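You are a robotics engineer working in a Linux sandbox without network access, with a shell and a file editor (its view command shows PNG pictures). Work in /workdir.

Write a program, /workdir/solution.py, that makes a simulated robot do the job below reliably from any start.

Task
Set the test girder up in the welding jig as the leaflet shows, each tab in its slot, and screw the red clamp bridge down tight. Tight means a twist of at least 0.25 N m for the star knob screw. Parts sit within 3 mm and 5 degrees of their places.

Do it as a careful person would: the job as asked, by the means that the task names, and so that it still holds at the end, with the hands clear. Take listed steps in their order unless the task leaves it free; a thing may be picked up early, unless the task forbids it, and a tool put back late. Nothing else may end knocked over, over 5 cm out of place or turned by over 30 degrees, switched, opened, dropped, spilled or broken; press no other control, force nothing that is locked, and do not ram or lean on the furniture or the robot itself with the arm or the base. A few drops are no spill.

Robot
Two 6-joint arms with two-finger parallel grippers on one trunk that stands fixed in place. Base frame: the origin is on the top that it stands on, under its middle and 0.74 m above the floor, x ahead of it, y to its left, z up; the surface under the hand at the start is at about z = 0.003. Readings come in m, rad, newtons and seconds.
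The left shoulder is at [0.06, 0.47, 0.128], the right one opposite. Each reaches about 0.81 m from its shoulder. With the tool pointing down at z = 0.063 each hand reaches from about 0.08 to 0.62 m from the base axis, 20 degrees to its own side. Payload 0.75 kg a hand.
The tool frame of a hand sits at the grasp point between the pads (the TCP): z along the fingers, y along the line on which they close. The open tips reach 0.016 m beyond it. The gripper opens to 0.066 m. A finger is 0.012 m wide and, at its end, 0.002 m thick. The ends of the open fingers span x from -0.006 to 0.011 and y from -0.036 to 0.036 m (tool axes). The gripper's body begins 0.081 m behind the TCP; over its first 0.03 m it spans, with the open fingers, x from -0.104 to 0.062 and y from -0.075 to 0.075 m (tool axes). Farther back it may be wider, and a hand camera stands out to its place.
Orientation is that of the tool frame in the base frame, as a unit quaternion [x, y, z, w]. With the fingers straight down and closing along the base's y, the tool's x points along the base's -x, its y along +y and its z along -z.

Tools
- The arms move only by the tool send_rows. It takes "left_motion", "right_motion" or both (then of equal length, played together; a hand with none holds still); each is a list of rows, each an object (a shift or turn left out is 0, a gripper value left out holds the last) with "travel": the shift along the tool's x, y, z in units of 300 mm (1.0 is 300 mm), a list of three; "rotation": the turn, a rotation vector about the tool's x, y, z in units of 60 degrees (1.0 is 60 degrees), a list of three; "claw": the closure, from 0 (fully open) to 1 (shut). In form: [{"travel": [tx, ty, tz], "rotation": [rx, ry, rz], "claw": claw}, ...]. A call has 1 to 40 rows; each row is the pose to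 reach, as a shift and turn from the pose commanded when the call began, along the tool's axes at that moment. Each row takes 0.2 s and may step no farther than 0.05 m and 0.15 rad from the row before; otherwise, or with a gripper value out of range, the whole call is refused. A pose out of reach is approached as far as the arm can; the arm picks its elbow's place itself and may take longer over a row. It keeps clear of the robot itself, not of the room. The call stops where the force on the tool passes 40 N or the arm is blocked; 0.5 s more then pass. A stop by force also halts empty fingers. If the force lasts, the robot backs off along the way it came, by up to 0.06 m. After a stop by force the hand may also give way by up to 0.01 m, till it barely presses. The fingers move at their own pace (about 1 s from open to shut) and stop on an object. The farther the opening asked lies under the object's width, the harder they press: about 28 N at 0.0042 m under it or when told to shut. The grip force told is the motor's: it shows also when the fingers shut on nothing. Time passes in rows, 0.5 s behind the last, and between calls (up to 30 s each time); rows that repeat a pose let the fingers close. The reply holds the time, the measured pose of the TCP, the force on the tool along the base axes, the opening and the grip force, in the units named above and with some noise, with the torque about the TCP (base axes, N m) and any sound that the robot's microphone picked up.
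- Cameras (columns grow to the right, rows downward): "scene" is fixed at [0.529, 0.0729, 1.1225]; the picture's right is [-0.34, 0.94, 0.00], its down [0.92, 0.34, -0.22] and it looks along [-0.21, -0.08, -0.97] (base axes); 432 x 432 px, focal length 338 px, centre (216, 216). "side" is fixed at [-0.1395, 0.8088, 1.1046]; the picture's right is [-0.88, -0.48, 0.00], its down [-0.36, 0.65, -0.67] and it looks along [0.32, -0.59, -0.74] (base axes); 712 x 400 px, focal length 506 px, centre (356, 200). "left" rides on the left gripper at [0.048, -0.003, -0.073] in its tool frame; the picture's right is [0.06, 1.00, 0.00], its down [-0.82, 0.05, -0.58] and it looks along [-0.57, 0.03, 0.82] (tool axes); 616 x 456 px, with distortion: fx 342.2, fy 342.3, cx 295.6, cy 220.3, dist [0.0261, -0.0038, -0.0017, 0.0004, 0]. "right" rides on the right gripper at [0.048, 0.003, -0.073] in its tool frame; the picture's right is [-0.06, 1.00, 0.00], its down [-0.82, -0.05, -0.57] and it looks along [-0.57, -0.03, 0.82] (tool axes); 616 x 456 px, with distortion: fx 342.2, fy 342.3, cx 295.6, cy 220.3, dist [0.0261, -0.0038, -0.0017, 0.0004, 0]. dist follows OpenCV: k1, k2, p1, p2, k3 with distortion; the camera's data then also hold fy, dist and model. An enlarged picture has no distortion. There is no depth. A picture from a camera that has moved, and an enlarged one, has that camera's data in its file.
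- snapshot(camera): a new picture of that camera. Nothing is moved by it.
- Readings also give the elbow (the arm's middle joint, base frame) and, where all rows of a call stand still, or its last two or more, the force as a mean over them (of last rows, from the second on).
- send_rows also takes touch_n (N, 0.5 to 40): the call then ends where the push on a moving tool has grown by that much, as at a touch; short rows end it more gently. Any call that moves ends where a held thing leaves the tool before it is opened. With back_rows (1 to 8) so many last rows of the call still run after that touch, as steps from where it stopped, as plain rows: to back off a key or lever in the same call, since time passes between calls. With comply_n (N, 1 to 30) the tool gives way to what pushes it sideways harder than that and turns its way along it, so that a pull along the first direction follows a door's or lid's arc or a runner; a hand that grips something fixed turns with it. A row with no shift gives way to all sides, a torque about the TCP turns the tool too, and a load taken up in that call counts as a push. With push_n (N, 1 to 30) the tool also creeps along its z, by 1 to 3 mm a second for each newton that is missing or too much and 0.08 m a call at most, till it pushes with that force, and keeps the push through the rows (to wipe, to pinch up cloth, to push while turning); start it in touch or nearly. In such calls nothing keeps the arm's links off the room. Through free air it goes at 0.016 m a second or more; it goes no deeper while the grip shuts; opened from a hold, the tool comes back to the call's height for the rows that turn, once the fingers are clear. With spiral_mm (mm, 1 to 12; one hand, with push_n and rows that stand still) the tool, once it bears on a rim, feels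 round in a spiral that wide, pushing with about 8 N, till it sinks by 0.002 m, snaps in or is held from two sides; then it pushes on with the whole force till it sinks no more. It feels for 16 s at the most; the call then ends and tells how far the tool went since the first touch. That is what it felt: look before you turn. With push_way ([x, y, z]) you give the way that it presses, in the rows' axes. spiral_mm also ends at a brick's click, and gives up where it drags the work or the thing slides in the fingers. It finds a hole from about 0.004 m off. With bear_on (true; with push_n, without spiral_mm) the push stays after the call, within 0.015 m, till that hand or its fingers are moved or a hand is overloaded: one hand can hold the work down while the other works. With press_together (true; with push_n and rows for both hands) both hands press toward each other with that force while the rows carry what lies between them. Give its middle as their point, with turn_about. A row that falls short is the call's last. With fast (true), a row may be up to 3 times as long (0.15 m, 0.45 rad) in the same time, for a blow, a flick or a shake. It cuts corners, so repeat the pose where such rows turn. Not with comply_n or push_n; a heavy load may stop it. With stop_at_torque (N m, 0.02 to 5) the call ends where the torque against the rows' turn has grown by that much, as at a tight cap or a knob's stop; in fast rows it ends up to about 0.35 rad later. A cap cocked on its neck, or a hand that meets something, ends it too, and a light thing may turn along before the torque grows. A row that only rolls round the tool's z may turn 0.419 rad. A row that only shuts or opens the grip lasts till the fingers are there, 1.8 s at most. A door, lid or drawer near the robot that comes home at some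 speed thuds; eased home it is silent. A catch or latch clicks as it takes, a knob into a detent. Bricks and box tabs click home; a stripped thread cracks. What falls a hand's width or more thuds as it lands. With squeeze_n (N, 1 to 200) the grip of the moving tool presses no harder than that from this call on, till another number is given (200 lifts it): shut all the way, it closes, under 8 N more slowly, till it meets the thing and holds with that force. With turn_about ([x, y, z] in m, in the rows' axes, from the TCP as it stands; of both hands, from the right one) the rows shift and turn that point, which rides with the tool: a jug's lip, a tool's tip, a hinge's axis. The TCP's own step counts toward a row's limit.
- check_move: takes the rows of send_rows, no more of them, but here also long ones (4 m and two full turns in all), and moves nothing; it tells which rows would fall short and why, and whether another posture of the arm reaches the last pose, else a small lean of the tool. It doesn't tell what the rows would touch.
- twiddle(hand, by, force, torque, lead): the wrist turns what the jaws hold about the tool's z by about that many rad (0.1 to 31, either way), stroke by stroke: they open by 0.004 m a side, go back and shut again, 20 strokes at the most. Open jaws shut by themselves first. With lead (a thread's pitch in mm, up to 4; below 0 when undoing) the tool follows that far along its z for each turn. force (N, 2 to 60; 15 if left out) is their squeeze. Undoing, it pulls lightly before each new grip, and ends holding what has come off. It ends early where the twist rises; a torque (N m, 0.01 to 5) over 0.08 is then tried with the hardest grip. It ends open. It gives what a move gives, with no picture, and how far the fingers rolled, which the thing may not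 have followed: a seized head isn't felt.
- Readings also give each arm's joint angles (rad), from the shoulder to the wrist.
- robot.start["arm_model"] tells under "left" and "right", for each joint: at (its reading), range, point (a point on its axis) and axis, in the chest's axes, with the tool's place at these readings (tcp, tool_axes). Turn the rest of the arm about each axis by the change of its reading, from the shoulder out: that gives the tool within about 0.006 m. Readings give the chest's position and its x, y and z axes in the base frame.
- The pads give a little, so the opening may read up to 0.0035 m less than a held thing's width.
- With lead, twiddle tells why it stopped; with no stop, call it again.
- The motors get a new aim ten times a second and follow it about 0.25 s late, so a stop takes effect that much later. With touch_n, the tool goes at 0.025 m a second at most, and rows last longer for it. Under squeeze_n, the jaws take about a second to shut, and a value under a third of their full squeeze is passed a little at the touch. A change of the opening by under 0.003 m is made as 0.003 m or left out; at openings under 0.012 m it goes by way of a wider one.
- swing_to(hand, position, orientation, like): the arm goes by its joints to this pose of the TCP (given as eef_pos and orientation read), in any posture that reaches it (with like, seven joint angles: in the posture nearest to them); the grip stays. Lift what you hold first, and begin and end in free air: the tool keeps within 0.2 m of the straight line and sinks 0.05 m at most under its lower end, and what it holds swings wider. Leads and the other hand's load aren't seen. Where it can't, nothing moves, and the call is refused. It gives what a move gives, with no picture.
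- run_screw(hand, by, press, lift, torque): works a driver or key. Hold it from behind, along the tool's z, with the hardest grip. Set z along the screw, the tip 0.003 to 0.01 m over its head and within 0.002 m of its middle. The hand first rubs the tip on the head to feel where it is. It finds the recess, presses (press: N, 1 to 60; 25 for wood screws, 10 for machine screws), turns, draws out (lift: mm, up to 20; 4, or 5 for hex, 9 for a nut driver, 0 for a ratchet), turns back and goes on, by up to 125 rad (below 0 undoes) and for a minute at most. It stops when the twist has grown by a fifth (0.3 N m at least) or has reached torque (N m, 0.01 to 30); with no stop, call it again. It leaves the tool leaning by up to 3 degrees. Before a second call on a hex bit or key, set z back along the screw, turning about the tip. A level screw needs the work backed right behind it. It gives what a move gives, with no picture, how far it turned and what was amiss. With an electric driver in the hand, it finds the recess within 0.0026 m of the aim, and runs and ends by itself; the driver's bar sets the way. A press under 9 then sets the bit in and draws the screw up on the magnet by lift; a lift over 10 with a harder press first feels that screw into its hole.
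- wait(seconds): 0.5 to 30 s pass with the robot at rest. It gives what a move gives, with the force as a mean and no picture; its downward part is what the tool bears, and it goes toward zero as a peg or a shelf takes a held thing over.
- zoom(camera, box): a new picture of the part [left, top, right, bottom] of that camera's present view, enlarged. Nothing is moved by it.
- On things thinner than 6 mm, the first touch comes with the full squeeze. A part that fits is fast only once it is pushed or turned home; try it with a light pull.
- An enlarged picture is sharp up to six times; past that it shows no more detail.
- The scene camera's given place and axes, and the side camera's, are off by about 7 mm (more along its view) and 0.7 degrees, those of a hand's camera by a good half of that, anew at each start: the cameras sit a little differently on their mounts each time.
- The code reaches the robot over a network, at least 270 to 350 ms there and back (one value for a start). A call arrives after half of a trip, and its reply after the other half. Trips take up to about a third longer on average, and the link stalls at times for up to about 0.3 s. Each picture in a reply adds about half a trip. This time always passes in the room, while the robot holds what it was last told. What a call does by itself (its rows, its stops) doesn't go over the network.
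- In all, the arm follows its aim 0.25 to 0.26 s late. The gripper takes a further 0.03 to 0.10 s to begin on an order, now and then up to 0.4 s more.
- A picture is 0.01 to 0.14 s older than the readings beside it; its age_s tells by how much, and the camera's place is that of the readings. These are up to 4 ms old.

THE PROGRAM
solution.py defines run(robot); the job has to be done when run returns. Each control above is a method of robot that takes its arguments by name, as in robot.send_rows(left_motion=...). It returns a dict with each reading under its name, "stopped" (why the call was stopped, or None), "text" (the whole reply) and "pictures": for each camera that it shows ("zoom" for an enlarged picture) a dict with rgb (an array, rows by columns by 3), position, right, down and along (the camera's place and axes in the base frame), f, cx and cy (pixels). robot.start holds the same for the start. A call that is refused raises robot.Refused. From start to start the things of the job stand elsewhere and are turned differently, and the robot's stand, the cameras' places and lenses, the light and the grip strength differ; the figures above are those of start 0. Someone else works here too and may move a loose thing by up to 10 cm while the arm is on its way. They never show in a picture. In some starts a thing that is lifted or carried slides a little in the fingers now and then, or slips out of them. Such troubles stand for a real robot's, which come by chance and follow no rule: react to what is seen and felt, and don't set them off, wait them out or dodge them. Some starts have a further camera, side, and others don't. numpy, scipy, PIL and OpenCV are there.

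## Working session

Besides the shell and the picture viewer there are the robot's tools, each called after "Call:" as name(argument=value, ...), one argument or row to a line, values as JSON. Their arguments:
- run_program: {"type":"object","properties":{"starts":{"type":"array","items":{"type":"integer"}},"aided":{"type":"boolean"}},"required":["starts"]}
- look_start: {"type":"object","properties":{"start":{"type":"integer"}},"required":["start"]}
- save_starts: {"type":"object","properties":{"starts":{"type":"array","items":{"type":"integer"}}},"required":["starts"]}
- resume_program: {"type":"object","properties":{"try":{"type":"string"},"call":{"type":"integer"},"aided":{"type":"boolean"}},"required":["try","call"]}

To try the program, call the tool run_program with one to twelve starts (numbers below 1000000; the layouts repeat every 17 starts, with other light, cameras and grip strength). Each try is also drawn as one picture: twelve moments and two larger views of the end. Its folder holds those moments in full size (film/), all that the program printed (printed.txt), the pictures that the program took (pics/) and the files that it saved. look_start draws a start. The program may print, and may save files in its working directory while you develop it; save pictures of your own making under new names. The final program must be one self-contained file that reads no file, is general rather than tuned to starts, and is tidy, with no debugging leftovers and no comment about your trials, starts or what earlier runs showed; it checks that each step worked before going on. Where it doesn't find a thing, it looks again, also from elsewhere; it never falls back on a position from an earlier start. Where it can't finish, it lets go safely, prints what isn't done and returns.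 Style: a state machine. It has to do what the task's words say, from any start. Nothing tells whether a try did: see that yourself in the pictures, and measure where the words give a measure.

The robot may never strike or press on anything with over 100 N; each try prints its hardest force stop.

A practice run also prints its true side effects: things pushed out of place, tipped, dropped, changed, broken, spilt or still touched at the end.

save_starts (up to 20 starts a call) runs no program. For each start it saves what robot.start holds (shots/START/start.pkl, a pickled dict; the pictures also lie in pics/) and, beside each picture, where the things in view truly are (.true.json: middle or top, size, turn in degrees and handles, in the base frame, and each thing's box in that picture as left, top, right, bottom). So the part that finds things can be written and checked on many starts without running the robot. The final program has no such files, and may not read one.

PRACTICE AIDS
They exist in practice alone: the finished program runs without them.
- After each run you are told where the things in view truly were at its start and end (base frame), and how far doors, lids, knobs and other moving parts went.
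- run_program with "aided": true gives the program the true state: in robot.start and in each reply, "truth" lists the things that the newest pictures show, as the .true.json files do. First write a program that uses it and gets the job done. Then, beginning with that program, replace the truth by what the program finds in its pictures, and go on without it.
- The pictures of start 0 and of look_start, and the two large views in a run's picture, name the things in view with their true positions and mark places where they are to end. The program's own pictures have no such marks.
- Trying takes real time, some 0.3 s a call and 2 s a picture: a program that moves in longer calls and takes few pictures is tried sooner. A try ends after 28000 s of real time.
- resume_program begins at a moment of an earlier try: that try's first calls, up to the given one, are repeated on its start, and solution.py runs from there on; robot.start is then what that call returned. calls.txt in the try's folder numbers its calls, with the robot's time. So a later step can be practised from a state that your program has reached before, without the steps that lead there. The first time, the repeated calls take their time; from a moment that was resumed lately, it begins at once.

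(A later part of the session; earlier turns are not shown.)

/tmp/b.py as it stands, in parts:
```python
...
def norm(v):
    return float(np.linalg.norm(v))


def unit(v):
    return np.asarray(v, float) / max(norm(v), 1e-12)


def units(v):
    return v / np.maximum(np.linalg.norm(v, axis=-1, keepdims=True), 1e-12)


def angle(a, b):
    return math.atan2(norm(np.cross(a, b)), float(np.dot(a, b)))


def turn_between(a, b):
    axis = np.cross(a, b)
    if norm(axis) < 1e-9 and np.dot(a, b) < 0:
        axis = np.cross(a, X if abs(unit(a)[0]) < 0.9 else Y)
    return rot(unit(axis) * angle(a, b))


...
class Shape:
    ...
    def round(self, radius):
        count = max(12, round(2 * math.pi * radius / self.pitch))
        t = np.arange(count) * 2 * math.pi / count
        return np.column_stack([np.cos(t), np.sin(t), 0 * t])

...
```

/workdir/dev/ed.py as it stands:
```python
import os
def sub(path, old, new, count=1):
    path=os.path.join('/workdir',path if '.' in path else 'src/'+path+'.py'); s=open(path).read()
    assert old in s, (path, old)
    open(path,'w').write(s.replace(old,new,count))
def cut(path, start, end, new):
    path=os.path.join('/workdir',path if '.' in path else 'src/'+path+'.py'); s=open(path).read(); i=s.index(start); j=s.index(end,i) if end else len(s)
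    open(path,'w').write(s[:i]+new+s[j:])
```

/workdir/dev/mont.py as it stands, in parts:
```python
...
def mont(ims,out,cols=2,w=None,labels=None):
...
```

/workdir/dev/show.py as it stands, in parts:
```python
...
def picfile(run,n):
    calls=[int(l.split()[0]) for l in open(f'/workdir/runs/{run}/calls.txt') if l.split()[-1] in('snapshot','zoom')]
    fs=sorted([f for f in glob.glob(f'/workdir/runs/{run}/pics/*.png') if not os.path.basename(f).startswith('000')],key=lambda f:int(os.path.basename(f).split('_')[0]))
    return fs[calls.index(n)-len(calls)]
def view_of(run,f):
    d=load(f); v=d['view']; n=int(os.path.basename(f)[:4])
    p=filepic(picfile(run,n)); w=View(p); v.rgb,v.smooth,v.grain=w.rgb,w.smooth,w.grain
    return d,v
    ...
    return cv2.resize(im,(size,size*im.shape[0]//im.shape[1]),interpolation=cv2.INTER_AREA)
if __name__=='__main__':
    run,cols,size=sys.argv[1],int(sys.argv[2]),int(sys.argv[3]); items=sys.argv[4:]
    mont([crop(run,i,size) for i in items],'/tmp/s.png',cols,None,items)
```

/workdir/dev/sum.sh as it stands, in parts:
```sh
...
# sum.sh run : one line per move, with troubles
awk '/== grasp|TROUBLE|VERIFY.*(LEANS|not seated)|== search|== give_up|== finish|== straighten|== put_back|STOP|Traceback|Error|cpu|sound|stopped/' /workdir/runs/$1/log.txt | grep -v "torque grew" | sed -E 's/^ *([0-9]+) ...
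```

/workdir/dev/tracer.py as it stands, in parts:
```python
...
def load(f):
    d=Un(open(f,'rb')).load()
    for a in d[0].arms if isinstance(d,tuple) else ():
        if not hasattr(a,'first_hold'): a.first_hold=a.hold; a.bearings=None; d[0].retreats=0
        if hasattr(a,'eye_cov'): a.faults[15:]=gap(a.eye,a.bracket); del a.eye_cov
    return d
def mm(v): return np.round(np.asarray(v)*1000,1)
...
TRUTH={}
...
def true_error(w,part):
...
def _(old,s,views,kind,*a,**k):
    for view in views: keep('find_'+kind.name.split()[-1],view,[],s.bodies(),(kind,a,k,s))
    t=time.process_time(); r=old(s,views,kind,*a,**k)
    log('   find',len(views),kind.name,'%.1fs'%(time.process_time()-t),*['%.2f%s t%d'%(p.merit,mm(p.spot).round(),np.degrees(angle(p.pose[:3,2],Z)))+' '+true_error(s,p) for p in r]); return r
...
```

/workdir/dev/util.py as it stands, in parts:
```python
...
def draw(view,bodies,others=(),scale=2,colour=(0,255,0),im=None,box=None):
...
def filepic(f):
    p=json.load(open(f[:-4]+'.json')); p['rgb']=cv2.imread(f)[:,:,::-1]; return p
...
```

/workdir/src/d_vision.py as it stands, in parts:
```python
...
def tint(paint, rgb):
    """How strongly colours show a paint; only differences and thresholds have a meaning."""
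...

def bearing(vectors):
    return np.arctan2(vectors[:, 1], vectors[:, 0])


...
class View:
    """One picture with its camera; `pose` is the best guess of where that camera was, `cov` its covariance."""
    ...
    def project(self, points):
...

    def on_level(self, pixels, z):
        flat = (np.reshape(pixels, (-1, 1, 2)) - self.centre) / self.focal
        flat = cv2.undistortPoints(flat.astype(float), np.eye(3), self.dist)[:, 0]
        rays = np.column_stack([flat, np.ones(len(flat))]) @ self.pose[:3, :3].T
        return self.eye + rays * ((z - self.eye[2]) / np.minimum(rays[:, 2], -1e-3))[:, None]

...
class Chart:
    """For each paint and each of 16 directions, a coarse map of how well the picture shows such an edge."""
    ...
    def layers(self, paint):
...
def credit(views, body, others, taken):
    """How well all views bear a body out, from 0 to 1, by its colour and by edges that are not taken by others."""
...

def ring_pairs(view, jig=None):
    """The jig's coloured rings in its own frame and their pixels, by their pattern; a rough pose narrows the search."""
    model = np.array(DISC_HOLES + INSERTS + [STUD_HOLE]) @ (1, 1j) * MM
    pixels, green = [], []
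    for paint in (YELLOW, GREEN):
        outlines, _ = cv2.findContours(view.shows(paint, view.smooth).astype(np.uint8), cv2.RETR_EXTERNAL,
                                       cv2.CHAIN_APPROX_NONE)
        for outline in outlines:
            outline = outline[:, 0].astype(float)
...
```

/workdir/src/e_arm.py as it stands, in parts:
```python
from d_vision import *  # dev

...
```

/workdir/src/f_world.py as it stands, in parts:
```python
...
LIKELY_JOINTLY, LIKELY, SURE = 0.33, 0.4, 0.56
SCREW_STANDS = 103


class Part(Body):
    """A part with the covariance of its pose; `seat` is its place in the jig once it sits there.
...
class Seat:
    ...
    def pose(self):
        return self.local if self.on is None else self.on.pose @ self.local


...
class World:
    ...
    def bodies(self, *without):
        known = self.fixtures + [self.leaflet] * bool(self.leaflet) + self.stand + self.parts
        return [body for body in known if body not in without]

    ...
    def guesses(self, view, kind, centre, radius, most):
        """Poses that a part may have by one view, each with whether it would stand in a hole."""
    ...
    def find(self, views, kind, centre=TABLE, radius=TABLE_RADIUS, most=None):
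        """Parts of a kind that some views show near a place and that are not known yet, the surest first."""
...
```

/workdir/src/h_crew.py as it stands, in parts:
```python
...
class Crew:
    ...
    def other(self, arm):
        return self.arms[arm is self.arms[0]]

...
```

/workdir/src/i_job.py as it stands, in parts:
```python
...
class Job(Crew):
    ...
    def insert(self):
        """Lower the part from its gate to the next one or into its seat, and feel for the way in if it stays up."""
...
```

Call:
run_program(
  starts=[19,22,24,30],
  aided=true,
)

```text
start 19: the program ran to its end; ended at 563 s after 208 calls; force stops 0; side effects: none; picture: runs/029_start19/film.png
truly, at the start (base frame, m): dark bottom flange middle [0.226, 0.385, 0.023], turned -90.0 degrees; bright top flange middle [0.319, 0.384, 0.023], turned -93.0 degrees; long web plate middle [0.385, 0.385, 0.04], turned -90.0 degrees; narrow stiffener middle [0.452, 0.497, 0.037], turned -90.0 degrees; narrow stiffener middle [0.452, 0.452, 0.037], turned -90.0 degrees; narrow stiffener middle [0.452, 0.407, 0.037], turned -90.0 degrees; narrow stiffener middle [0.452, 0.362, 0.037], turned -90.0 degrees; girder end plate middle [0.452, 0.317, 0.037], turned -90.0 degrees; girder end plate middle [0.452, 0.272, 0.037], turned -90.0 degrees; yellow stop disc middle [0.434, 0.054, 0.017], turned 115.0 degrees; yellow stop disc middle [0.057, -0.154, 0.017], turned -110.0 degrees; yellow stop disc middle [0.538, -0.239, 0.017], turned -77.0 degrees; yellow stop disc middle [0.095, -0.043, 0.017], turned -69.0 degrees; yellow stop disc middle [0.451, -0.038, 0.017], turned -2.0 degrees; yellow stop disc middle [0.316, -0.439, 0.017], turned -130.0 degrees;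 brass earth stud middle [0.452, -0.199, 0.058], turned -90.0 degrees
truly, at the end (base frame, m): dark bottom flange middle [0.222, 0.384, 0.023], turned -90.0 degrees; bright top flange middle [0.316, 0.387, 0.023], turned -92.0 degrees; long web plate middle [0.383, 0.385, 0.04], turned -90.0 degrees; narrow stiffener middle [0.451, 0.546, 0.008], turned 90.0 degrees; narrow stiffener middle [0.319, 0.176, 0.033], turned 72.0 degrees; narrow stiffener middle [0.305, 0.077, 0.033], turned 90.0 degrees; narrow stiffener middle [0.452, 0.362, 0.037], turned -90.0 degrees; girder end plate middle [0.428, 0.305, 0.048], turned -90.0 degrees; girder end plate middle [0.452, 0.272, 0.037], turned -90.0 degrees; yellow stop disc middle [0.434, 0.054, 0.017], turned 115.0 degrees; yellow stop disc middle [0.057, -0.154, 0.017], turned -110.0 degrees; yellow stop disc middle [0.538, -0.239, 0.017], turned -77.0 degrees; yellow stop disc middle [0.095, -0.043, 0.017], turned -69.0 degrees; yellow stop disc middle [0.451, -0.038, 0.017], turned -2.0 degrees; yellow stop disc middle [0.316, -0.439, 0.017], turned -130.0 degrees; brass earth stud middle [0.452, -0.199, 0.058], turned -90.0 degrees
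                                                 ~~~~~~~~~^~~~~~~~~~~~~~~~~~~~~~
TypeError: unsupported operand type(s) for +: 'NoneType' and 'float'

r/src/i_job.py", line 163, in grasp
    raise Trouble(f"the {part.name} is no longer where it was")
a_geom.Trouble: the web is no longer where it was

start 22: the program ran to its end; ended at 553 s after 210 calls; force stops 0; side effects: none; picture: runs/029_start22/film.png
truly, at the start (base frame, m): dark bottom flange middle [0.226, 0.385, 0.023], turned -90.0 degrees; bright top flange middle [0.32, 0.385, 0.023], turned -90.0 degrees; long web plate middle [0.385, 0.385, 0.04], turned -90.0 degrees; narrow stiffener middle [0.452, 0.497, 0.037], turned -90.0 degrees; narrow stiffener middle [0.452, 0.452, 0.037], turned -90.0 degrees; narrow stiffener middle [0.452, 0.407, 0.037], turned -90.0 degrees; narrow stiffener middle [0.452, 0.362, 0.037], turned -90.0 degrees; girder end plate middle [0.452, 0.317, 0.037], turned -90.0 degrees; girder end plate middle [0.452, 0.272, 0.037], turned -90.0 degrees; yellow stop disc middle [0.641, -0.192, 0.017], turned 68.0 degrees; yellow stop disc middle [0.471, 0.069, 0.017], turned 2.0 degrees; yellow stop disc middle [0.464, -0.097, 0.017], turned 97.0 degrees; yellow stop disc middle [0.34, -0.465, 0.017], turned -14.0 degrees; yellow stop disc middle [0.113, -0.267, 0.017], turned -76.0 degrees; yellow stop disc middle [0.234, -0.342, 0.017], turned -66.0 degrees; brass earth stud middle [0.452, -0.199, 0.058], turned -90.0 degrees
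truly, at the end (base frame, m): dark bottom flange middle [0.219, 0.384, 0.023], turned -89.0 degrees; bright top flange middle [0.32, 0.385, 0.023], turned -90.0 degrees; long web plate middle [0.338, 0.376, 0.029], turned -90.0 degrees; narrow stiffener middle [0.452, 0.497, 0.037], turned -90.0 degrees; narrow stiffener middle [0.412, 0.445, 0.032], turned -87.0 degrees; narrow stiffener middle [0.273, 0.153, 0.033], turned -128.0 degrees; narrow stiffener middle [0.349, 0.155, 0.033], turned 8.0 degrees; girder end plate middle [0.496, 0.307, 0.015], turned -180.0 degrees; girder end plate middle [0.423, 0.079, 0.003], turned 83.0 degrees; yellow stop disc middle [0.641, -0.192, 0.017], turned 68.0 degrees; yellow stop disc middle [0.485, 0.073, 0.015], turned 10.0 degrees; yellow stop disc middle [0.464, -0.097, 0.017], turned 97.0 degrees; yellow stop disc middle [0.34, -0.465, 0.017], turned -14.0 degrees; yellow stop disc middle [0.113, -0.267, 0.017], turned -76.0 degrees; yellow stop disc middle [0.234, -0.342, 0.017], turned -66.0 degrees; brass earth stud middle [0.452, -0.199, 0.058], turned -90.0 degrees
                                                 ~~~~~~~~~^~~~~~~~~~~~~~~~~~~~~~
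TypeError: unsupported operand type(s) for +: 'NoneType' and 'float'

start 24: the program ran to its end; ended at 495 s after 191 calls; force stops 0; side effects: none; picture: runs/029_start24/film.png
truly, at the start (base frame, m): dark bottom flange middle [0.226, 0.385, 0.023], turned -90.0 degrees; bright top flange middle [0.316, 0.385, 0.023], turned -90.0 degrees; long web plate middle [0.385, 0.385, 0.04], turned -90.0 degrees; narrow stiffener middle [0.452, 0.497, 0.037], turned -90.0 degrees; narrow stiffener middle [0.452, 0.407, 0.037], turned -90.0 degrees; narrow stiffener middle [0.452, 0.362, 0.037], turned -90.0 degrees; girder end plate middle [0.452, 0.317, 0.037], turned -90.0 degrees; girder end plate middle [0.452, 0.272, 0.037], turned -90.0 degrees; yellow stop disc middle [0.092, -0.21, 0.017], turned 105.0 degrees; yellow stop disc middle [0.628, -0.272, 0.017], turned 99.0 degrees; yellow stop disc middle [0.39, -0.083, 0.017], turned -135.0 degrees; yellow stop disc middle [0.558, -0.293, 0.017], turned 29.0 degrees; yellow stop disc middle [0.419, -0.007, 0.017], turned 177.0 degrees; yellow stop disc middle [0.224, -0.467, 0.017], turned -23.0 degrees; brass earth stud middle [0.452, -0.199, 0.058], turned -90.0 degrees; red clamp bridge middle [0.116, -0.328, 0.043], turned -106.0 degrees
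truly, at the end (base frame, m): dark bottom flange middle [0.222, 0.385, 0.023], turned -92.0 degrees; bright top flange middle [0.305, 0.277, 0.027], turned -90.0 degrees; long web plate middle [0.416, 0.389, 0.025], turned -91.0 degrees; narrow stiffener middle [0.422, 0.497, 0.022], turned -91.0 degrees; narrow stiffener middle [0.509, 0.437, 0.011], turned 180.0 degrees; narrow stiffener middle [0.522, 0.415, 0.012], turned -77.0 degrees; narrow stiffener middle [0.53, 0.384, 0.006], turned -78.0 degrees; girder end plate middle [0.536, 0.424, 0.003], turned -12.0 degrees; girder end plate middle [0.458, 0.266, 0.055], turned -88.0 degrees; yellow stop disc middle [0.092, -0.21, 0.017], turned 105.0 degrees; yellow stop disc middle [0.628, -0.272, 0.017], turned 99.0 degrees; yellow stop disc middle [0.39, -0.083, 0.017], turned -135.0 degrees; yellow stop disc middle [0.558, -0.293, 0.017], turned 29.0 degrees; yellow stop disc middle [0.419, -0.007, 0.017], turned 177.0 degrees; yellow stop disc middle [0.224, -0.467, 0.017], turned -23.0 degrees; brass earth stud middle [0.452, -0.199, 0.058], turned -90.0 degrees
                                                 ~~~~~~~~~^~~~~~~~~~~~~~~~~~~~~~
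TypeError: unsupported operand type(s) for +: 'NoneType' and 'float'

i_job.py", line 163, in grasp
    raise Trouble(f"the {part.name} is no longer where it was")
a_geom.Trouble: the stiffener is no longer where it was

i_job.py", line 163, in grasp
    raise Trouble(f"the {part.name} is no longer where it was")
a_geom.Trouble: the stiffener is no longer where it was

start 30: the program ran to its end; ended at 542 s after 206 calls; force stops 0; side effects: none; picture: runs/029_start30/film.png
truly, at the start (base frame, m): dark bottom flange middle [0.225, 0.384, 0.023], turned -87.0 degrees; bright top flange middle [0.316, 0.385, 0.023], turned -90.0 degrees; long web plate middle [0.385, 0.385, 0.04], turned -90.0 degrees; narrow stiffener middle [0.452, 0.497, 0.037], turned -90.0 degrees; narrow stiffener middle [0.452, 0.452, 0.037], turned -90.0 degrees; narrow stiffener middle [0.452, 0.407, 0.037], turned -90.0 degrees; narrow stiffener middle [0.452, 0.362, 0.037], turned -90.0 degrees; girder end plate middle [0.452, 0.317, 0.037], turned -90.0 degrees; girder end plate middle [0.452, 0.272, 0.037], turned -90.0 degrees; yellow stop disc middle [0.405, 0.076, 0.017], turned -131.0 degrees; yellow stop disc middle [0.589, -0.281, 0.017], turned -79.0 degrees; yellow stop disc middle [0.427, -0.13, 0.017], turned -58.0 degrees; yellow stop disc middle [0.124, -0.133, 0.017], turned -158.0 degrees; yellow stop disc middle [0.135, -0.242, 0.017], turned -160.0 degrees; yellow stop disc middle [0.263, -0.48, 0.017], turned -151.0 degrees; brass earth stud middle [0.452, -0.199, 0.058], turned -90.0 degrees
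truly, at the end (base frame, m): dark bottom flange middle [0.274, 0.066, 0.033], turned -87.0 degrees; bright top flange middle [0.313, 0.388, 0.023], turned -88.0 degrees; long web plate middle [0.381, 0.382, 0.045], turned -90.0 degrees; narrow stiffener middle [0.452, 0.497, 0.037], turned -90.0 degrees; narrow stiffener middle [0.452, 0.452, 0.037], turned -90.0 degrees; narrow stiffener middle [0.338, 0.235, 0.012], turned -90.0 degrees; narrow stiffener middle [0.443, 0.365, 0.043], turned -90.0 degrees; girder end plate middle [0.436, 0.29, 0.025], turned 0.0 degrees; girder end plate middle [0.496, 0.256, 0.014], turned 167.0 degrees; yellow stop disc middle [0.405, 0.076, 0.017], turned -131.0 degrees; yellow stop disc middle [0.589, -0.281, 0.017], turned -79.0 degrees; yellow stop disc middle [0.427, -0.13, 0.017], turned -58.0 degrees; yellow stop disc middle [0.124, -0.133, 0.017], turned -158.0 degrees; yellow stop disc middle [0.135, -0.242, 0.017], turned -160.0 degrees; yellow stop disc middle [0.263, -0.48, 0.017], turned -151.0 degrees; brass earth stud middle [0.452, -0.199, 0.058], turned -90.0 degrees
                                                 ~~~~~~~~~^~~~~~~~~~~~~~~~~~~~~~
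TypeError: unsupported operand type(s) for +: 'NoneType' and 'float'

                                                 ~~~~~~~~~^~~~~~~~~~~~~~~~~~~~~~
TypeError: unsupported operand type(s) for +: 'NoneType' and 'float'
```

```bash
cd /workdir; ls runs/029*/drop*.pkl | wc -l; for r in runs/029*; do echo "$(basename $r): $(grep -E " find 3| find 2" $r/log.txt | sed -E 's/^ *([0-9]+) +[0-9]+ +/\1 /; s/  +/ /g; s/\[ /[/g; s/ find//; s/\.([] ])/\1/g; s/stiffener/st/; s/end plate/ep/' | tr '\n' ';' | cut -c1-900)"; done; python - <<'E'
import sys; sys.path.insert(0,'/workdir/dev')
from show import *
d=load('/workdir/runs/029_start19/drop0.pkl'); print(d['truth'][0])
E
```

```text
27
029_start19: 73 3 st 10.7s 0.75[331 167 32] t90 ERR [0.2 -0.6 -0.8] tilt 90/90;99 3 ep 11.9s;121 3 ep 13.4s 0.87[464 261 40] t0 ERR [-0 -0.3 -0.1] tilt 0/0;140 3 st 10.2s 0.63[463 538 8] t99 ERR [0.2 0.1 0.1] tilt 99/81;160 3 st 9.6s 0.77[317 63 32] t90 ERR [-0 0.2 -0.8] tilt 90/90;181 3 bottom flange 13.0s 0.93[234 372 23] t0 ERR [0.5 -0.6 -0.2] tilt 0/0;208 3 top flange 13.4s 0.98[328 376 23] t0 ERR [0.8 -0 -0.1] tilt 0/0;
029_start22: 75 3 ep 12.4s 0.35[456 254 45] t44 ERR [-1.3 -28 5.6] tilt 5/45;96 3 st 11.8s 0.77[352 162 32] t89 ERR [0.1 0.1 -0.7] tilt 90/90;124 3 web 15.7s 0.69[382 386 58] t0 ERR [0.2 0.8 -0.4] tilt 0/0;145 3 ep 11.4s 0.78[430 87 3] t89 ERR [-0.2 0.3 -0.1] tilt 90/90;166 3 st 10.2s 0.45[379 424 45] t89 ERR [-36.6 -32.9 12.7] tilt 83/90;188 3 st 10.0s 0.79[276 162 32] t90 ERR [0 -0.1 -0.6] tilt 90/90;210 3 bottom flange 15.4s 0.95[223 393 23] t0 ERR [0.3 0.3 -0.1] tilt 0/0;
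029_start24: 74 3 st 11.5s 0.71[416 505 22] t90 ERR [0.3 0.6 -0 ] tilt 90/90;100 3 ep 12.6s 0.68[534 432 3] t90 ERR [-0.3 -0.1 -0.3] tilt 90/90;121 3 web 15.6s 0.73[413 396 25] t89 ERR [-0.1 0.5 -0.4] tilt 90/90;150 3 ep 12.0s 0.68[455 274 57] t0 ERR [0.1 0.4 -0.6] tilt 0/0;171 3 top flange 11.8s 0.75[302 283 27] t5 ERR [-0.1 -0.6 0.1] tilt 5/5;191 3 bottom flange 13.1s 0.86[219 391 23] t0 ERR [0.4 0.2 -0.1] tilt 0/0;
029_start30: 72 3 ep 12.7s 0.33[544 230 24] t12 ERR [38.7 -43.1 6.5] tilt 67/13;100 3 ep 11.9s 0.78[449 298 25] t83 ERR [-0.1 0.2 -0.5] tilt 84/84;121 3 web 15.8s 0.80[392 392 45] t7 ERR [-0.4 0.1 0.2] tilt 8/8;145 3 st 10.4s 0.78[348 245 12] t89 ERR [-0.3 0.3 -0.1] tilt 90/90;165 3 st 9.9s 0.83[452 377 45] t12 ERR [-1.1 1.1 -0.4] tilt 13/13;185 3 top flange 12.2s 0.98[323 397 22] t0 ERR [-0.8 -0.3 -0.6] tilt 0/0;206 3 bottom flange 12.9s 0.90[288 75 33] t0 ERR [-0.1 0.2 -0.3] tilt 0/0;
{'name': 'dark bottom flange', 'centre': [0.226, 0.385, 0.023], 'size': [0.206, 0.056, 0.006], 'yaw': -90.0, 'tilt': 0, 'foot_top_z': [0.02, 0.026]}
```

```bash
cd /workdir; cat > dev/fdrop.py <<'E'
"""fdrop.py [run:k ...]: the joint finder on the collected drops; PIC=1 draws, PLAN=1 plans the way back"""
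from show import *
import f_world,re
from multiprocessing import Pool
def case(item):
    run,k=item.split(':'); run=glob.glob(f'/workdir/runs/*{run}')[-1].split('/')[-1]
    if int(k)>20:
        V=[]
        for n in (int(k)-4,int(k)-2,int(k)):
            d,v=view_of(run,sorted(glob.glob(f'/workdir/runs/{run}/fit/{n:04d}_find*.pkl'))[0]); V.append(v)
        kind,a,_,w=d['extra']; return run,dict(world=w,views=V,kind=kind,centre=a[0],truth=[],pairs=[])
    d=load(f'/workdir/runs/{run}/drop{k}.pkl')
    for v in d['views']:
        u=View(filepic(picfile(run,v.n))); v.rgb,v.smooth=u.rgb,u.smooth
    return run,d
def one(item):
    run,d=case(item); w,V,kind=d['world'],d['views'],d['kind']; tracer.TRUTH.update(now=d['truth'],pairs=d['pairs'])
    os.chdir('/tmp'); t=time.process_time(); f_world.LIKELY_JOINTLY=0.2
    r=w.find(V,kind,d['centre'],0.13,2)
    out='%s %s %ds '%(item[-4:],kind.name[:3],time.process_time()-t)+' | '.join('%.2f t%d e%s'%(p.merit,np.degrees(angle(p.pose[:3,2],Z)),(lambda e:'%.0f'%norm(eval(re.sub(r'(\d|\.) +',r'\1,',e.split('ERR ')[1].split(' tilt')[0]))) if e else mm(p.spot).round())(true_error(w,p))) for p in r)
    if r: pickle.dump(r[0].pose,open('/tmp/found_%s.pkl'%item.replace(':','_'),'wb'))
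    ims=[]
    if os.environ.get('PIC'):
        for v in V:
            v.rgb=np.clip(v.rgb/255,0,1)**0.7*255; im=draw(v,r[:1] or [w.rack],w.bodies(),2); c=v.project(d['centre']*(1,1,0.3))*2; h=330; c=np.clip(c,h,(im.shape[1]-h,im.shape[0]-h)).astype(int)
            ims.append(cv2.resize(im[c[1]-h:c[1]+h,c[0]-h:c[0]+h],(440,440),interpolation=cv2.INTER_AREA))
    return out,ims
ALL=sorted('%s:%s'%(f.split('/')[-2],f[-5]) for f in glob.glob('/workdir/runs/*/drop?.pkl'))+['028_start106:792']
if __name__=='__main__':
    items=[a if '_' in a else [x for x in ALL if x.endswith(a)][0] for a in sys.argv[1:]] or ALL
    R=Pool(2).map(one,items,1)
    print('; '.join(o for o,_ in R))
    if os.environ.get('PIC'): mont(sum((i for _,i in R),[]),'/tmp/s.png',3,None,None)
E
ls runs/029*/drop*.pkl | sed 's/.*start//; s/\/drop/:/; s/.pkl//' | tr '\n' ' '; echo; PIC=1 python dev/fdrop.py 19:1 22:0 22:5 30:0
```

```text
19:0 19:2 19:3 19:4 19:5 19:6 19:8 22:0 22:1 22:3 22:4 22:5 22:6 22:8 24:0 24:2 24:3 24:6 24:7 24:8 30:0 30:2 30:3 30:5 30:6 30:7 30:8 Traceback (most recent call last):
  File "/workdir/dev/fdrop.py", line 30, in <module>
    items=[a if '_' in a else [x for x in ALL if x.endswith(a)][0] for a in sys.argv[1:]] or ALL
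                              ~~~~~~~~~~~~~~~~~~~~~~~~~~~~~~~~~^^^
IndexError: list index out of range
```

View /tmp/s.png

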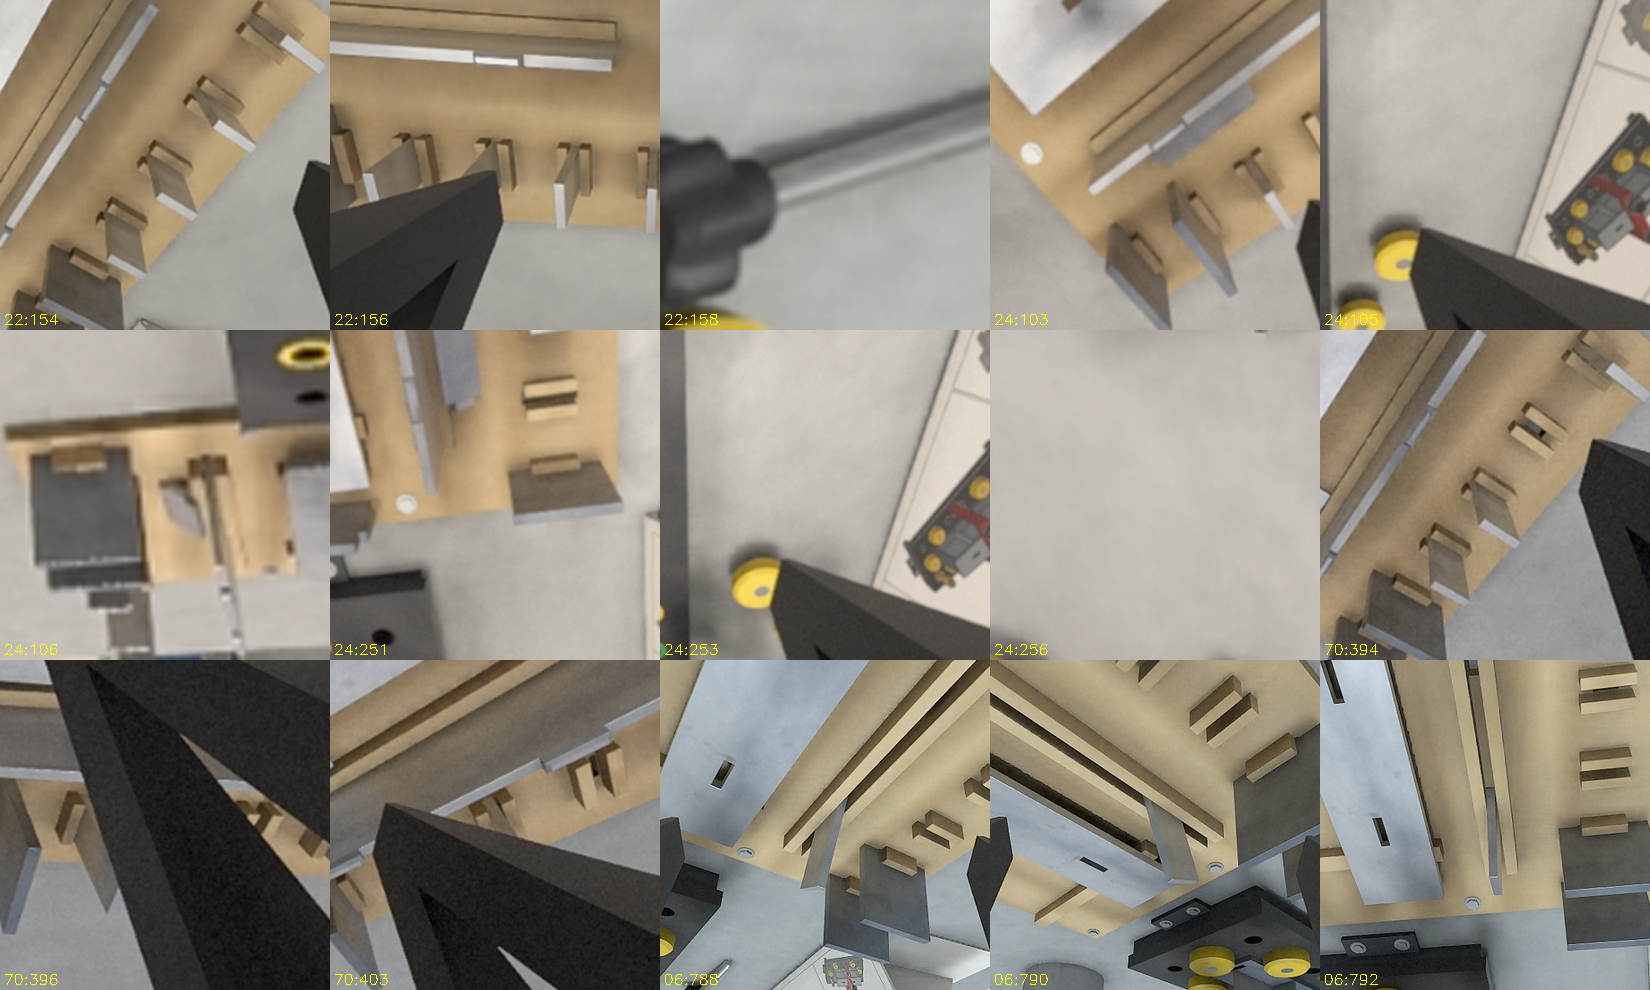

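```bash
cd /workdir; PIC=1 python dev/fdrop.py 19:2 22:0 22:5 30:0 && python -c "
import cv2; im=cv2.imread('/tmp/s.png'); cv2.imwrite('/tmp/s.png',cv2.resize(im,None,fx=0.8,fy=0.8,interpolation=cv2.INTER_AREA))"
```

```text
19:2 end 14s 0.42 t92 e90 | 0.29 t87 e108; 22:0 end 14s 0.35 t44 e29 | 0.34 t89 e154; 22:5 sti 13s 0.45 t89 e51 | 0.41 t7 e26; 30:0 end 15s 0.80 t67 e0 | 0.35 t74 e7
```

View /tmp/s.png

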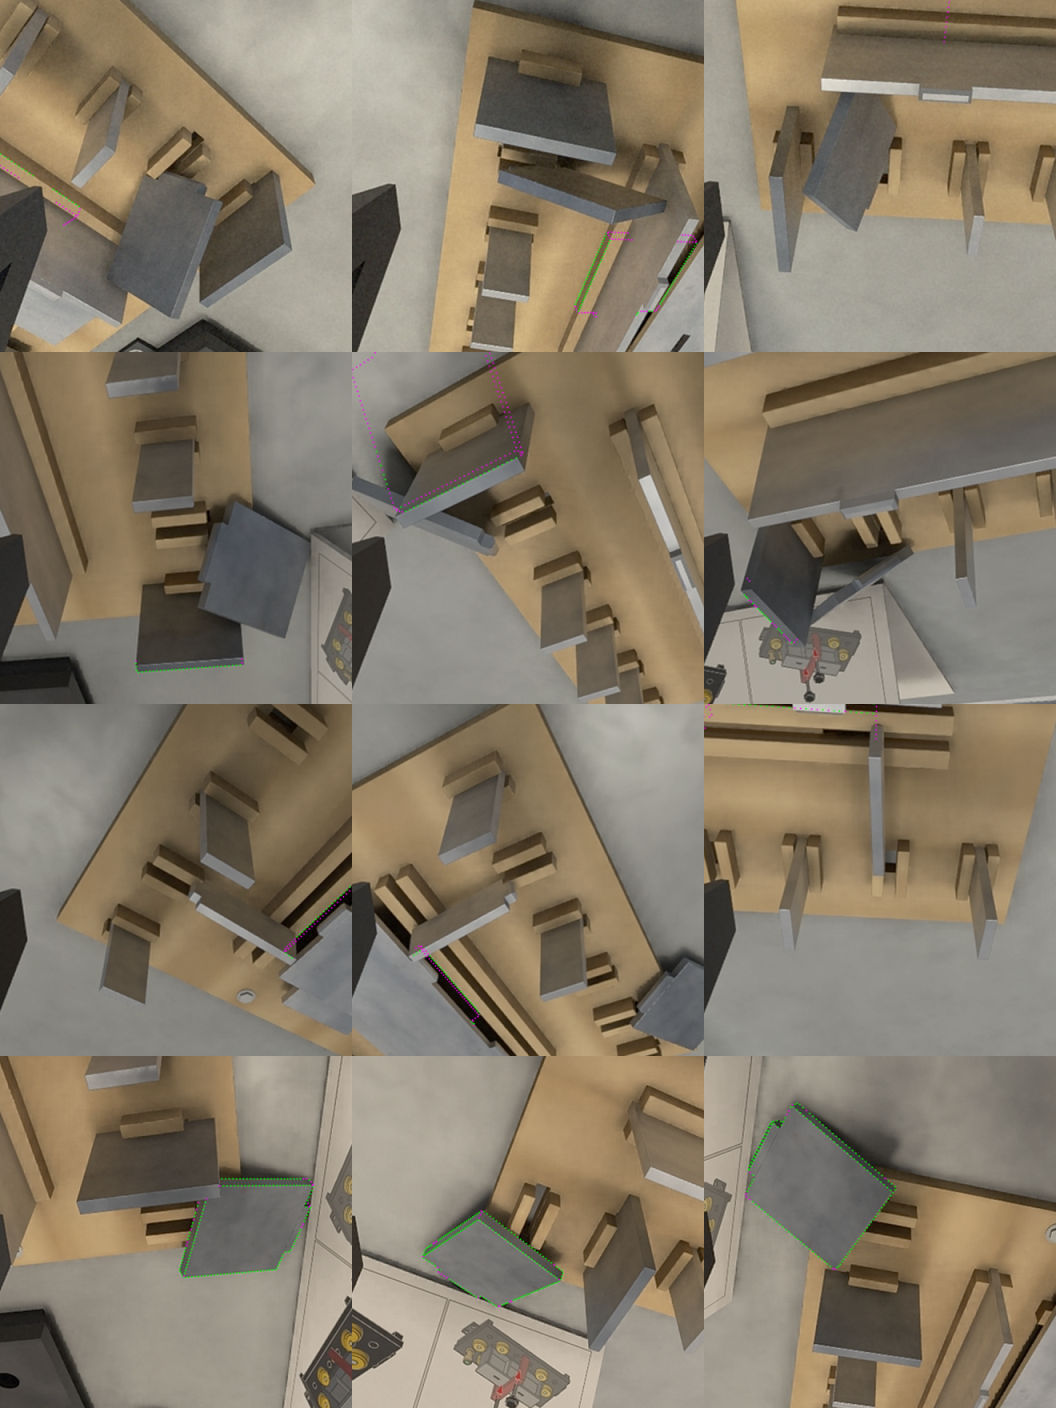

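```bash
cd /workdir; cat > /tmp/e4.py <<'E'
import sys; sys.path.insert(0,'/workdir/dev')
from ed import *
sub('d_vision','''    def on_level(self, pixels, z):
        flat = (np.reshape(pixels, (-1, 1, 2)) - self.centre) / self.focal
        flat = cv2.undistortPoints(flat.astype(float), np.eye(3), self.dist)[:, 0]
        rays = np.column_stack([flat, np.ones(len(flat))]) @ self.pose[:3, :3].T
        return''','''    def rays(self, pixels):
        flat = (np.reshape(pixels, (-1, 1, 2)) - self.centre) / self.focal
        flat = cv2.undistortPoints(flat.astype(float), np.eye(3), self.dist)[:, 0]
        return np.column_stack([flat, np.ones(len(flat))]) @ self.pose[:3, :3].T

    def on_level(self, pixels, z):
        rays = self.rays(pixels)
        return''')
sub('d_vision','''def bearing(vectors):
    return np.arctan2(vectors[:, 1], vectors[:, 0])''','''def bearing(vectors):
    return np.arctan2(vectors[..., 1], vectors[..., 0])''')
sub('d_vision','''def ring_pairs(''','''class Strokes:
    """The edges of a view that no known body explains: as a chart, and the straight ones as pairs of rays."""

    def __init__(self, view, taken, centre):
        self.view, self.chart = view, Chart(view, norm(view.eye - centre) / view.focal[0] / (2 * MM))
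        self.layers, rim = np.array(self.chart.layers(PLAIN)[:8]) / np.float32(255), Chart.RIM
        for way, layer in enumerate(self.layers):
            known = cv2.dilate((np.abs(np.sin(taken - way * math.pi / 8)) < 0.45).astype(np.float32), np.ones((5, 5)))
            layer[rim:-rim, rim:-rim] *= 1 - 0.75 * cv2.resize(known, self.chart.rgb.shape[1::-1])
        shades = 16 * np.sqrt(view.smooth.mean(2)), 128 + 300 * tint(WOOD, view.smooth)
        found = [cv2.createLineSegmentDetector().detect(shade.clip(0, 255).astype(np.uint8))[0] for shade in shades]
        ends = np.vstack([[[0, 0], [1, 1]], *(each.reshape(-1, 2) for each in found if each is not None)]).reshape(-1, 2, 2)
        borne, length = self.along(ends)
        self.rays = view.rays(ends[np.argsort(-length * (borne - 0.2))[:100]]).reshape(-1, 2, 3)

    def along(self, ends):
        """How well lines between pairs of pixels are borne out, and their lengths."""
        span = ends[..., 1, :] - ends[..., 0, :]
        cells = self.chart.cells(ends[..., :1, :] + span[..., None, :] * np.linspace(0.08, 0.92, 6)[:, None]) + Chart.RIM
        cells = cells.clip(0, np.array(self.layers.shape[:0:-1]) - 1)
        way = (np.rint(bearing(span) * 8 / math.pi).astype(int) + 4) % 8
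        return self.layers[way[..., None], cells[..., 1], cells[..., 0]].mean(-1), np.linalg.norm(span, axis=-1)

    def cuts(self, other):
        """The ends of the lines in space in which each straight edge meets each one of another view."""
        normals = np.cross(other.rays[:, 0], other.rays[:, 1])
        depths = (normals @ (other.view.eye - self.view.eye))[:, None] / (np.einsum("ike,je->ijk", self.rays, normals) + 1e-12)
        return self.view.eye + depths[..., None] * self.rays[:, None]


def spars(strokes, centre, radius, longest):
    """Straight edges in space that several views bear out near a place, by their ends, the likeliest first."""
    found = []
    for first, second in itertools.combinations(strokes, 2):
        points = np.concatenate([first.cuts(second), second.cuts(first).swapaxes(0, 1)], 2).reshape(-1, 4, 3)
        points = points[((np.linalg.norm((points - centre)[..., :2], axis=2) < radius + longest / 2)
                         & (np.abs(points[..., 2] - 0.07) < 0.075)).all(1)]
        way = units(points[:, 1] - points[:, 0])
        marks = np.sort(((points - points[:, :1]) * way[:, None]).sum(2).reshape(-1, 2, 2))
        shared, whole = marks[..., 1].min(1) - marks[..., 0].max(1), np.ptp(marks, axis=(1, 2))
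        ends = points[:, :1] + np.column_stack([marks.min((1, 2)), marks.max((1, 2))])[..., None] * way[:, None]
        fair = (shared > np.maximum(8 * MM, 0.4 * whole)) & (whole < longest + 4 * MM)
        borne = np.prod([each.along(each.view.project(ends[fair]))[0] + 0.1 for each in strokes], axis=0)
        found += zip(borne * shared[fair] / np.sqrt(whole[fair]), ends[fair])
    kept = []
    for _, ends in sorted(found, key=lambda entry: -entry[0]):
        if len(kept) < 30 and all(min(np.abs(ends - k).max(), np.abs(ends[::-1] - k).max()) > 2 * MM for k in kept):
            kept.append(ends)
    return kept


def slabs(views, taken, shape, centre, radius):
    """The likeliest poses of a plate, however it lies, from those that lay one of its edges on a spar."""
    strokes = [Strokes(view, ways, centre) for view, ways in zip(views, taken)]
    middle, half = shape.corners[0].mean(0), np.ptp(shape.corners[0], axis=0) / 2
    signs = np.array(list(itertools.product((-1, 1), repeat=3)))
    edges = np.array([(i, j) for i, j in itertools.combinations(range(8), 2) if (signs[i] != signs[j]).sum() == 1])
    faces = (signs[edges].sum(1) / 2)
    poses = []
    for (a, b), axis in itertools.product(spars(strokes, centre, radius, 2 * half.max()), range(3)):
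        way, across = unit(b - a), np.delete(half, axis).max()
        if 2 * half[axis] > norm(b - a) - 4 * MM and across < 50 * MM:
            spins = Rotation.from_rotvec(np.outer(np.arange(0, 2 * math.pi, 1.4 * MM / across), way)).as_matrix()
            turns = spins @ turn_between(np.eye(3)[axis], way)
            for end, (corner, side) in itertools.product((a, b), ((axis + 1, 1), (axis + 1, -1))):
                sign = np.ones(3)
                sign[axis], sign[corner % 3] = -1 if end is a else 1, side
                poses.append(np.concatenate([turns, (end - turns @ (sign * half))[..., None]], 2))
    if not poses:
        return []
    poses, score = np.vstack(poses), 0
    corners = (signs * half) @ poses[..., :3].swapaxes(1, 2) + poses[:, None, :, 3]
    for each in strokes:
        eye = ((each.view.eye - poses[:, None, :, 3]) @ poses[..., :3])
        borne, length = each.along(each.view.project(corners)[:, edges])
        score = score + ((borne - 0.2) * length.clip(0, 400) * (eye * faces > half).any(2)).sum(1)
    kept = []
    for i in np.argsort(-score)[:600]:
        if len(kept) < 8 and corners[i, :, 2].min() > -5 * MM and all(
                np.linalg.norm(corners[i, :, None] - corners[k], axis=2).min(1).max() > 6 * MM for k in kept):
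            kept.append(i)
    return [np.vstack([poses[i], (0, 0, 0, 1)]) @ pose(-middle) for i in kept]


def ring_pairs(''')
sub('f_world','''        for view in views:
            for guess, standing in self.guesses(view, kind, centre, radius, most):''','''        by_edges = several and kind.shape.paint == PLAIN
        for guess in slabs(views, taken, kind.shape, centre, radius) if by_edges else ():
            part = Part(kind, guess, None)
            lay(part, views, 1.5, 3)
            scored.append((credit(views, part, others, taken), part))
        for view in () if by_edges and not HUNT else views:
            for guess, standing in self.guesses(view, kind, centre, radius, most):''')
sub('f_world','SCREW_STANDS = 103\n','SCREW_STANDS = 103\nHUNT = False  # dev\n')
E
python /tmp/e4.py; python dev/fdrop.py 2>&1 | tail -8
```

```text
19:0 sti 1s 0.75 t90 e1 | 0.25 t89 e6; 19:2 end 2s 0.61 t54 e0; 19:3 end 2s 0.79 t0 e0 | 0.60 t55 e1; 19:4 sti 1s 0.63 t99 e0; 19:5 sti 1s 0.77 t90 e1; 19:6 bot 1s 0.85 t0 e1 | 0.43 t24 e7; 19:8 top 1s 0.89 t0 e1; 22:0 end 2s 0.67 t104 e0 | 0.48 t43 e6; 22:1 sti 1s 0.77 t89 e1; 22:3 web 1s 0.69 t0 e1 | 0.36 t10 e5; 22:4 end 1s 0.78 t89 e0; 22:5 sti 1s 0.32 t90 e79; 22:6 sti 1s 0.79 t89 e1; 22:8 bot 1s 0.86 t0 e0 | 0.44 t24 e7; 24:0 sti 1s 0.71 t90 e1; 24:2 end 1s ; 24:3 web 1s 0.73 t89 e1; 24:6 end 2s 0.68 t0 e1; 24:7 top 1s 0.75 t5 e1; 24:8 bot 1s 0.78 t179 e0; 30:0 end 2s 0.80 t67 e0; 30:2 end 2s 0.78 t83 e1; 30:3 web 1s 0.72 t7 e0 | 0.54 t3 e6; 30:5 sti 1s 0.78 t89 e0 | 0.36 t89 e6; 30:6 sti 1s 0.35 t29 e10 | 0.25 t90 e85; 30:7 top 1s 0.89 t179 e1; 30:8 bot 1s 0.90 t0 e0; :792 sti 1s 0.74 t22 e[326. 134.  35.]
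```

```bash
cd /workdir; wc -l src/*.py; ls runs | tail -20; ls dev
```

```text
   172 src/a_geom.py
   205 src/b_shape.py
   317 src/c_models.py
   590 src/d_vision.py
   380 src/e_arm.py
   369 src/f_world.py
   439 src/g_plan.py
   232 src/h_crew.py
   493 src/i_job.py
  3197 total
022_start71
023_start85
023_start86
023_start89
023_start93
024_start3
025_start3
026_start3
027_start22
027_start24
027_start30
027_start70
028_start102
028_start103
028_start106
028_start110
029_start19
029_start22
029_start24
029_start30
D16.pkl
P1.pkl
P2.pkl
V2.pkl
V3.pkl
__pycache__
a.png
b.png
bench.py
bench2.py
blockfit.py
build.py
c.png
cal6.pkl
cal6b.pkl
drop_test.py
dropview.py
ed.py
exp1.py
exp2.py
exp3.py
exp4.py
exp5.py
exp6.py
far.py
far_base.txt
fdrop.py
fing.py
fric.py
fric2.py
ft.py
fx17.pkl
fx18.pkl
fx19.pkl
fx20.pkl
fx21.pkl
fx22.pkl
fx23.pkl
fx24.pkl
fx25.pkl
fx26.pkl
fx27.pkl
fx28.pkl
fx29.pkl
fx30.pkl
fx31.pkl
fx32.pkl
im17.png
im18.png
im19.png
im20.png
im21.png
im22.png
im23.png
im24.png
im25.png
im26.png
im27.png
im28.png
im29.png
im30.png
im31.png
im32.png
kin3.pkl
lg.sh
m1.png
m2.png
mf.py
mini.py
mont.py
o1.txt
o2.txt
offck.py
pairs.py
parts.py
plan_test.py
pm.py
pt17.pkl
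pt18.pkl
pt19.pkl
pt20.pkl
pt21.pkl
pt22.pkl
pt23.pkl
pt24.pkl
pt25.pkl
pt26.pkl
pt27.pkl
pt28.pkl
pt29.pkl
pt30.pkl
pt31.pkl
pt32.pkl
rackfit.py
rackfit2.py
refs.py
regauge.py
replan.py
scene.py
show.py
sol.sh
starfit.py
sum.sh
t1.py
t10.py
t11.py
t12.py
t13.py
t14.py
t15.py
t16.py
t17.py
t18.py
t19.py
t2.py
t20.py
t21.py
t22.py
t23.py
t24.py
t25.py
t26.py
t27.py
t28.py
t29.py
t3.py
t4.py
t40.py
t41.py
t5.py
t6.py
t7.py
t8.py
t9.py
tracer.py
util.py
why.py
whyck.py
whyheld.py
```

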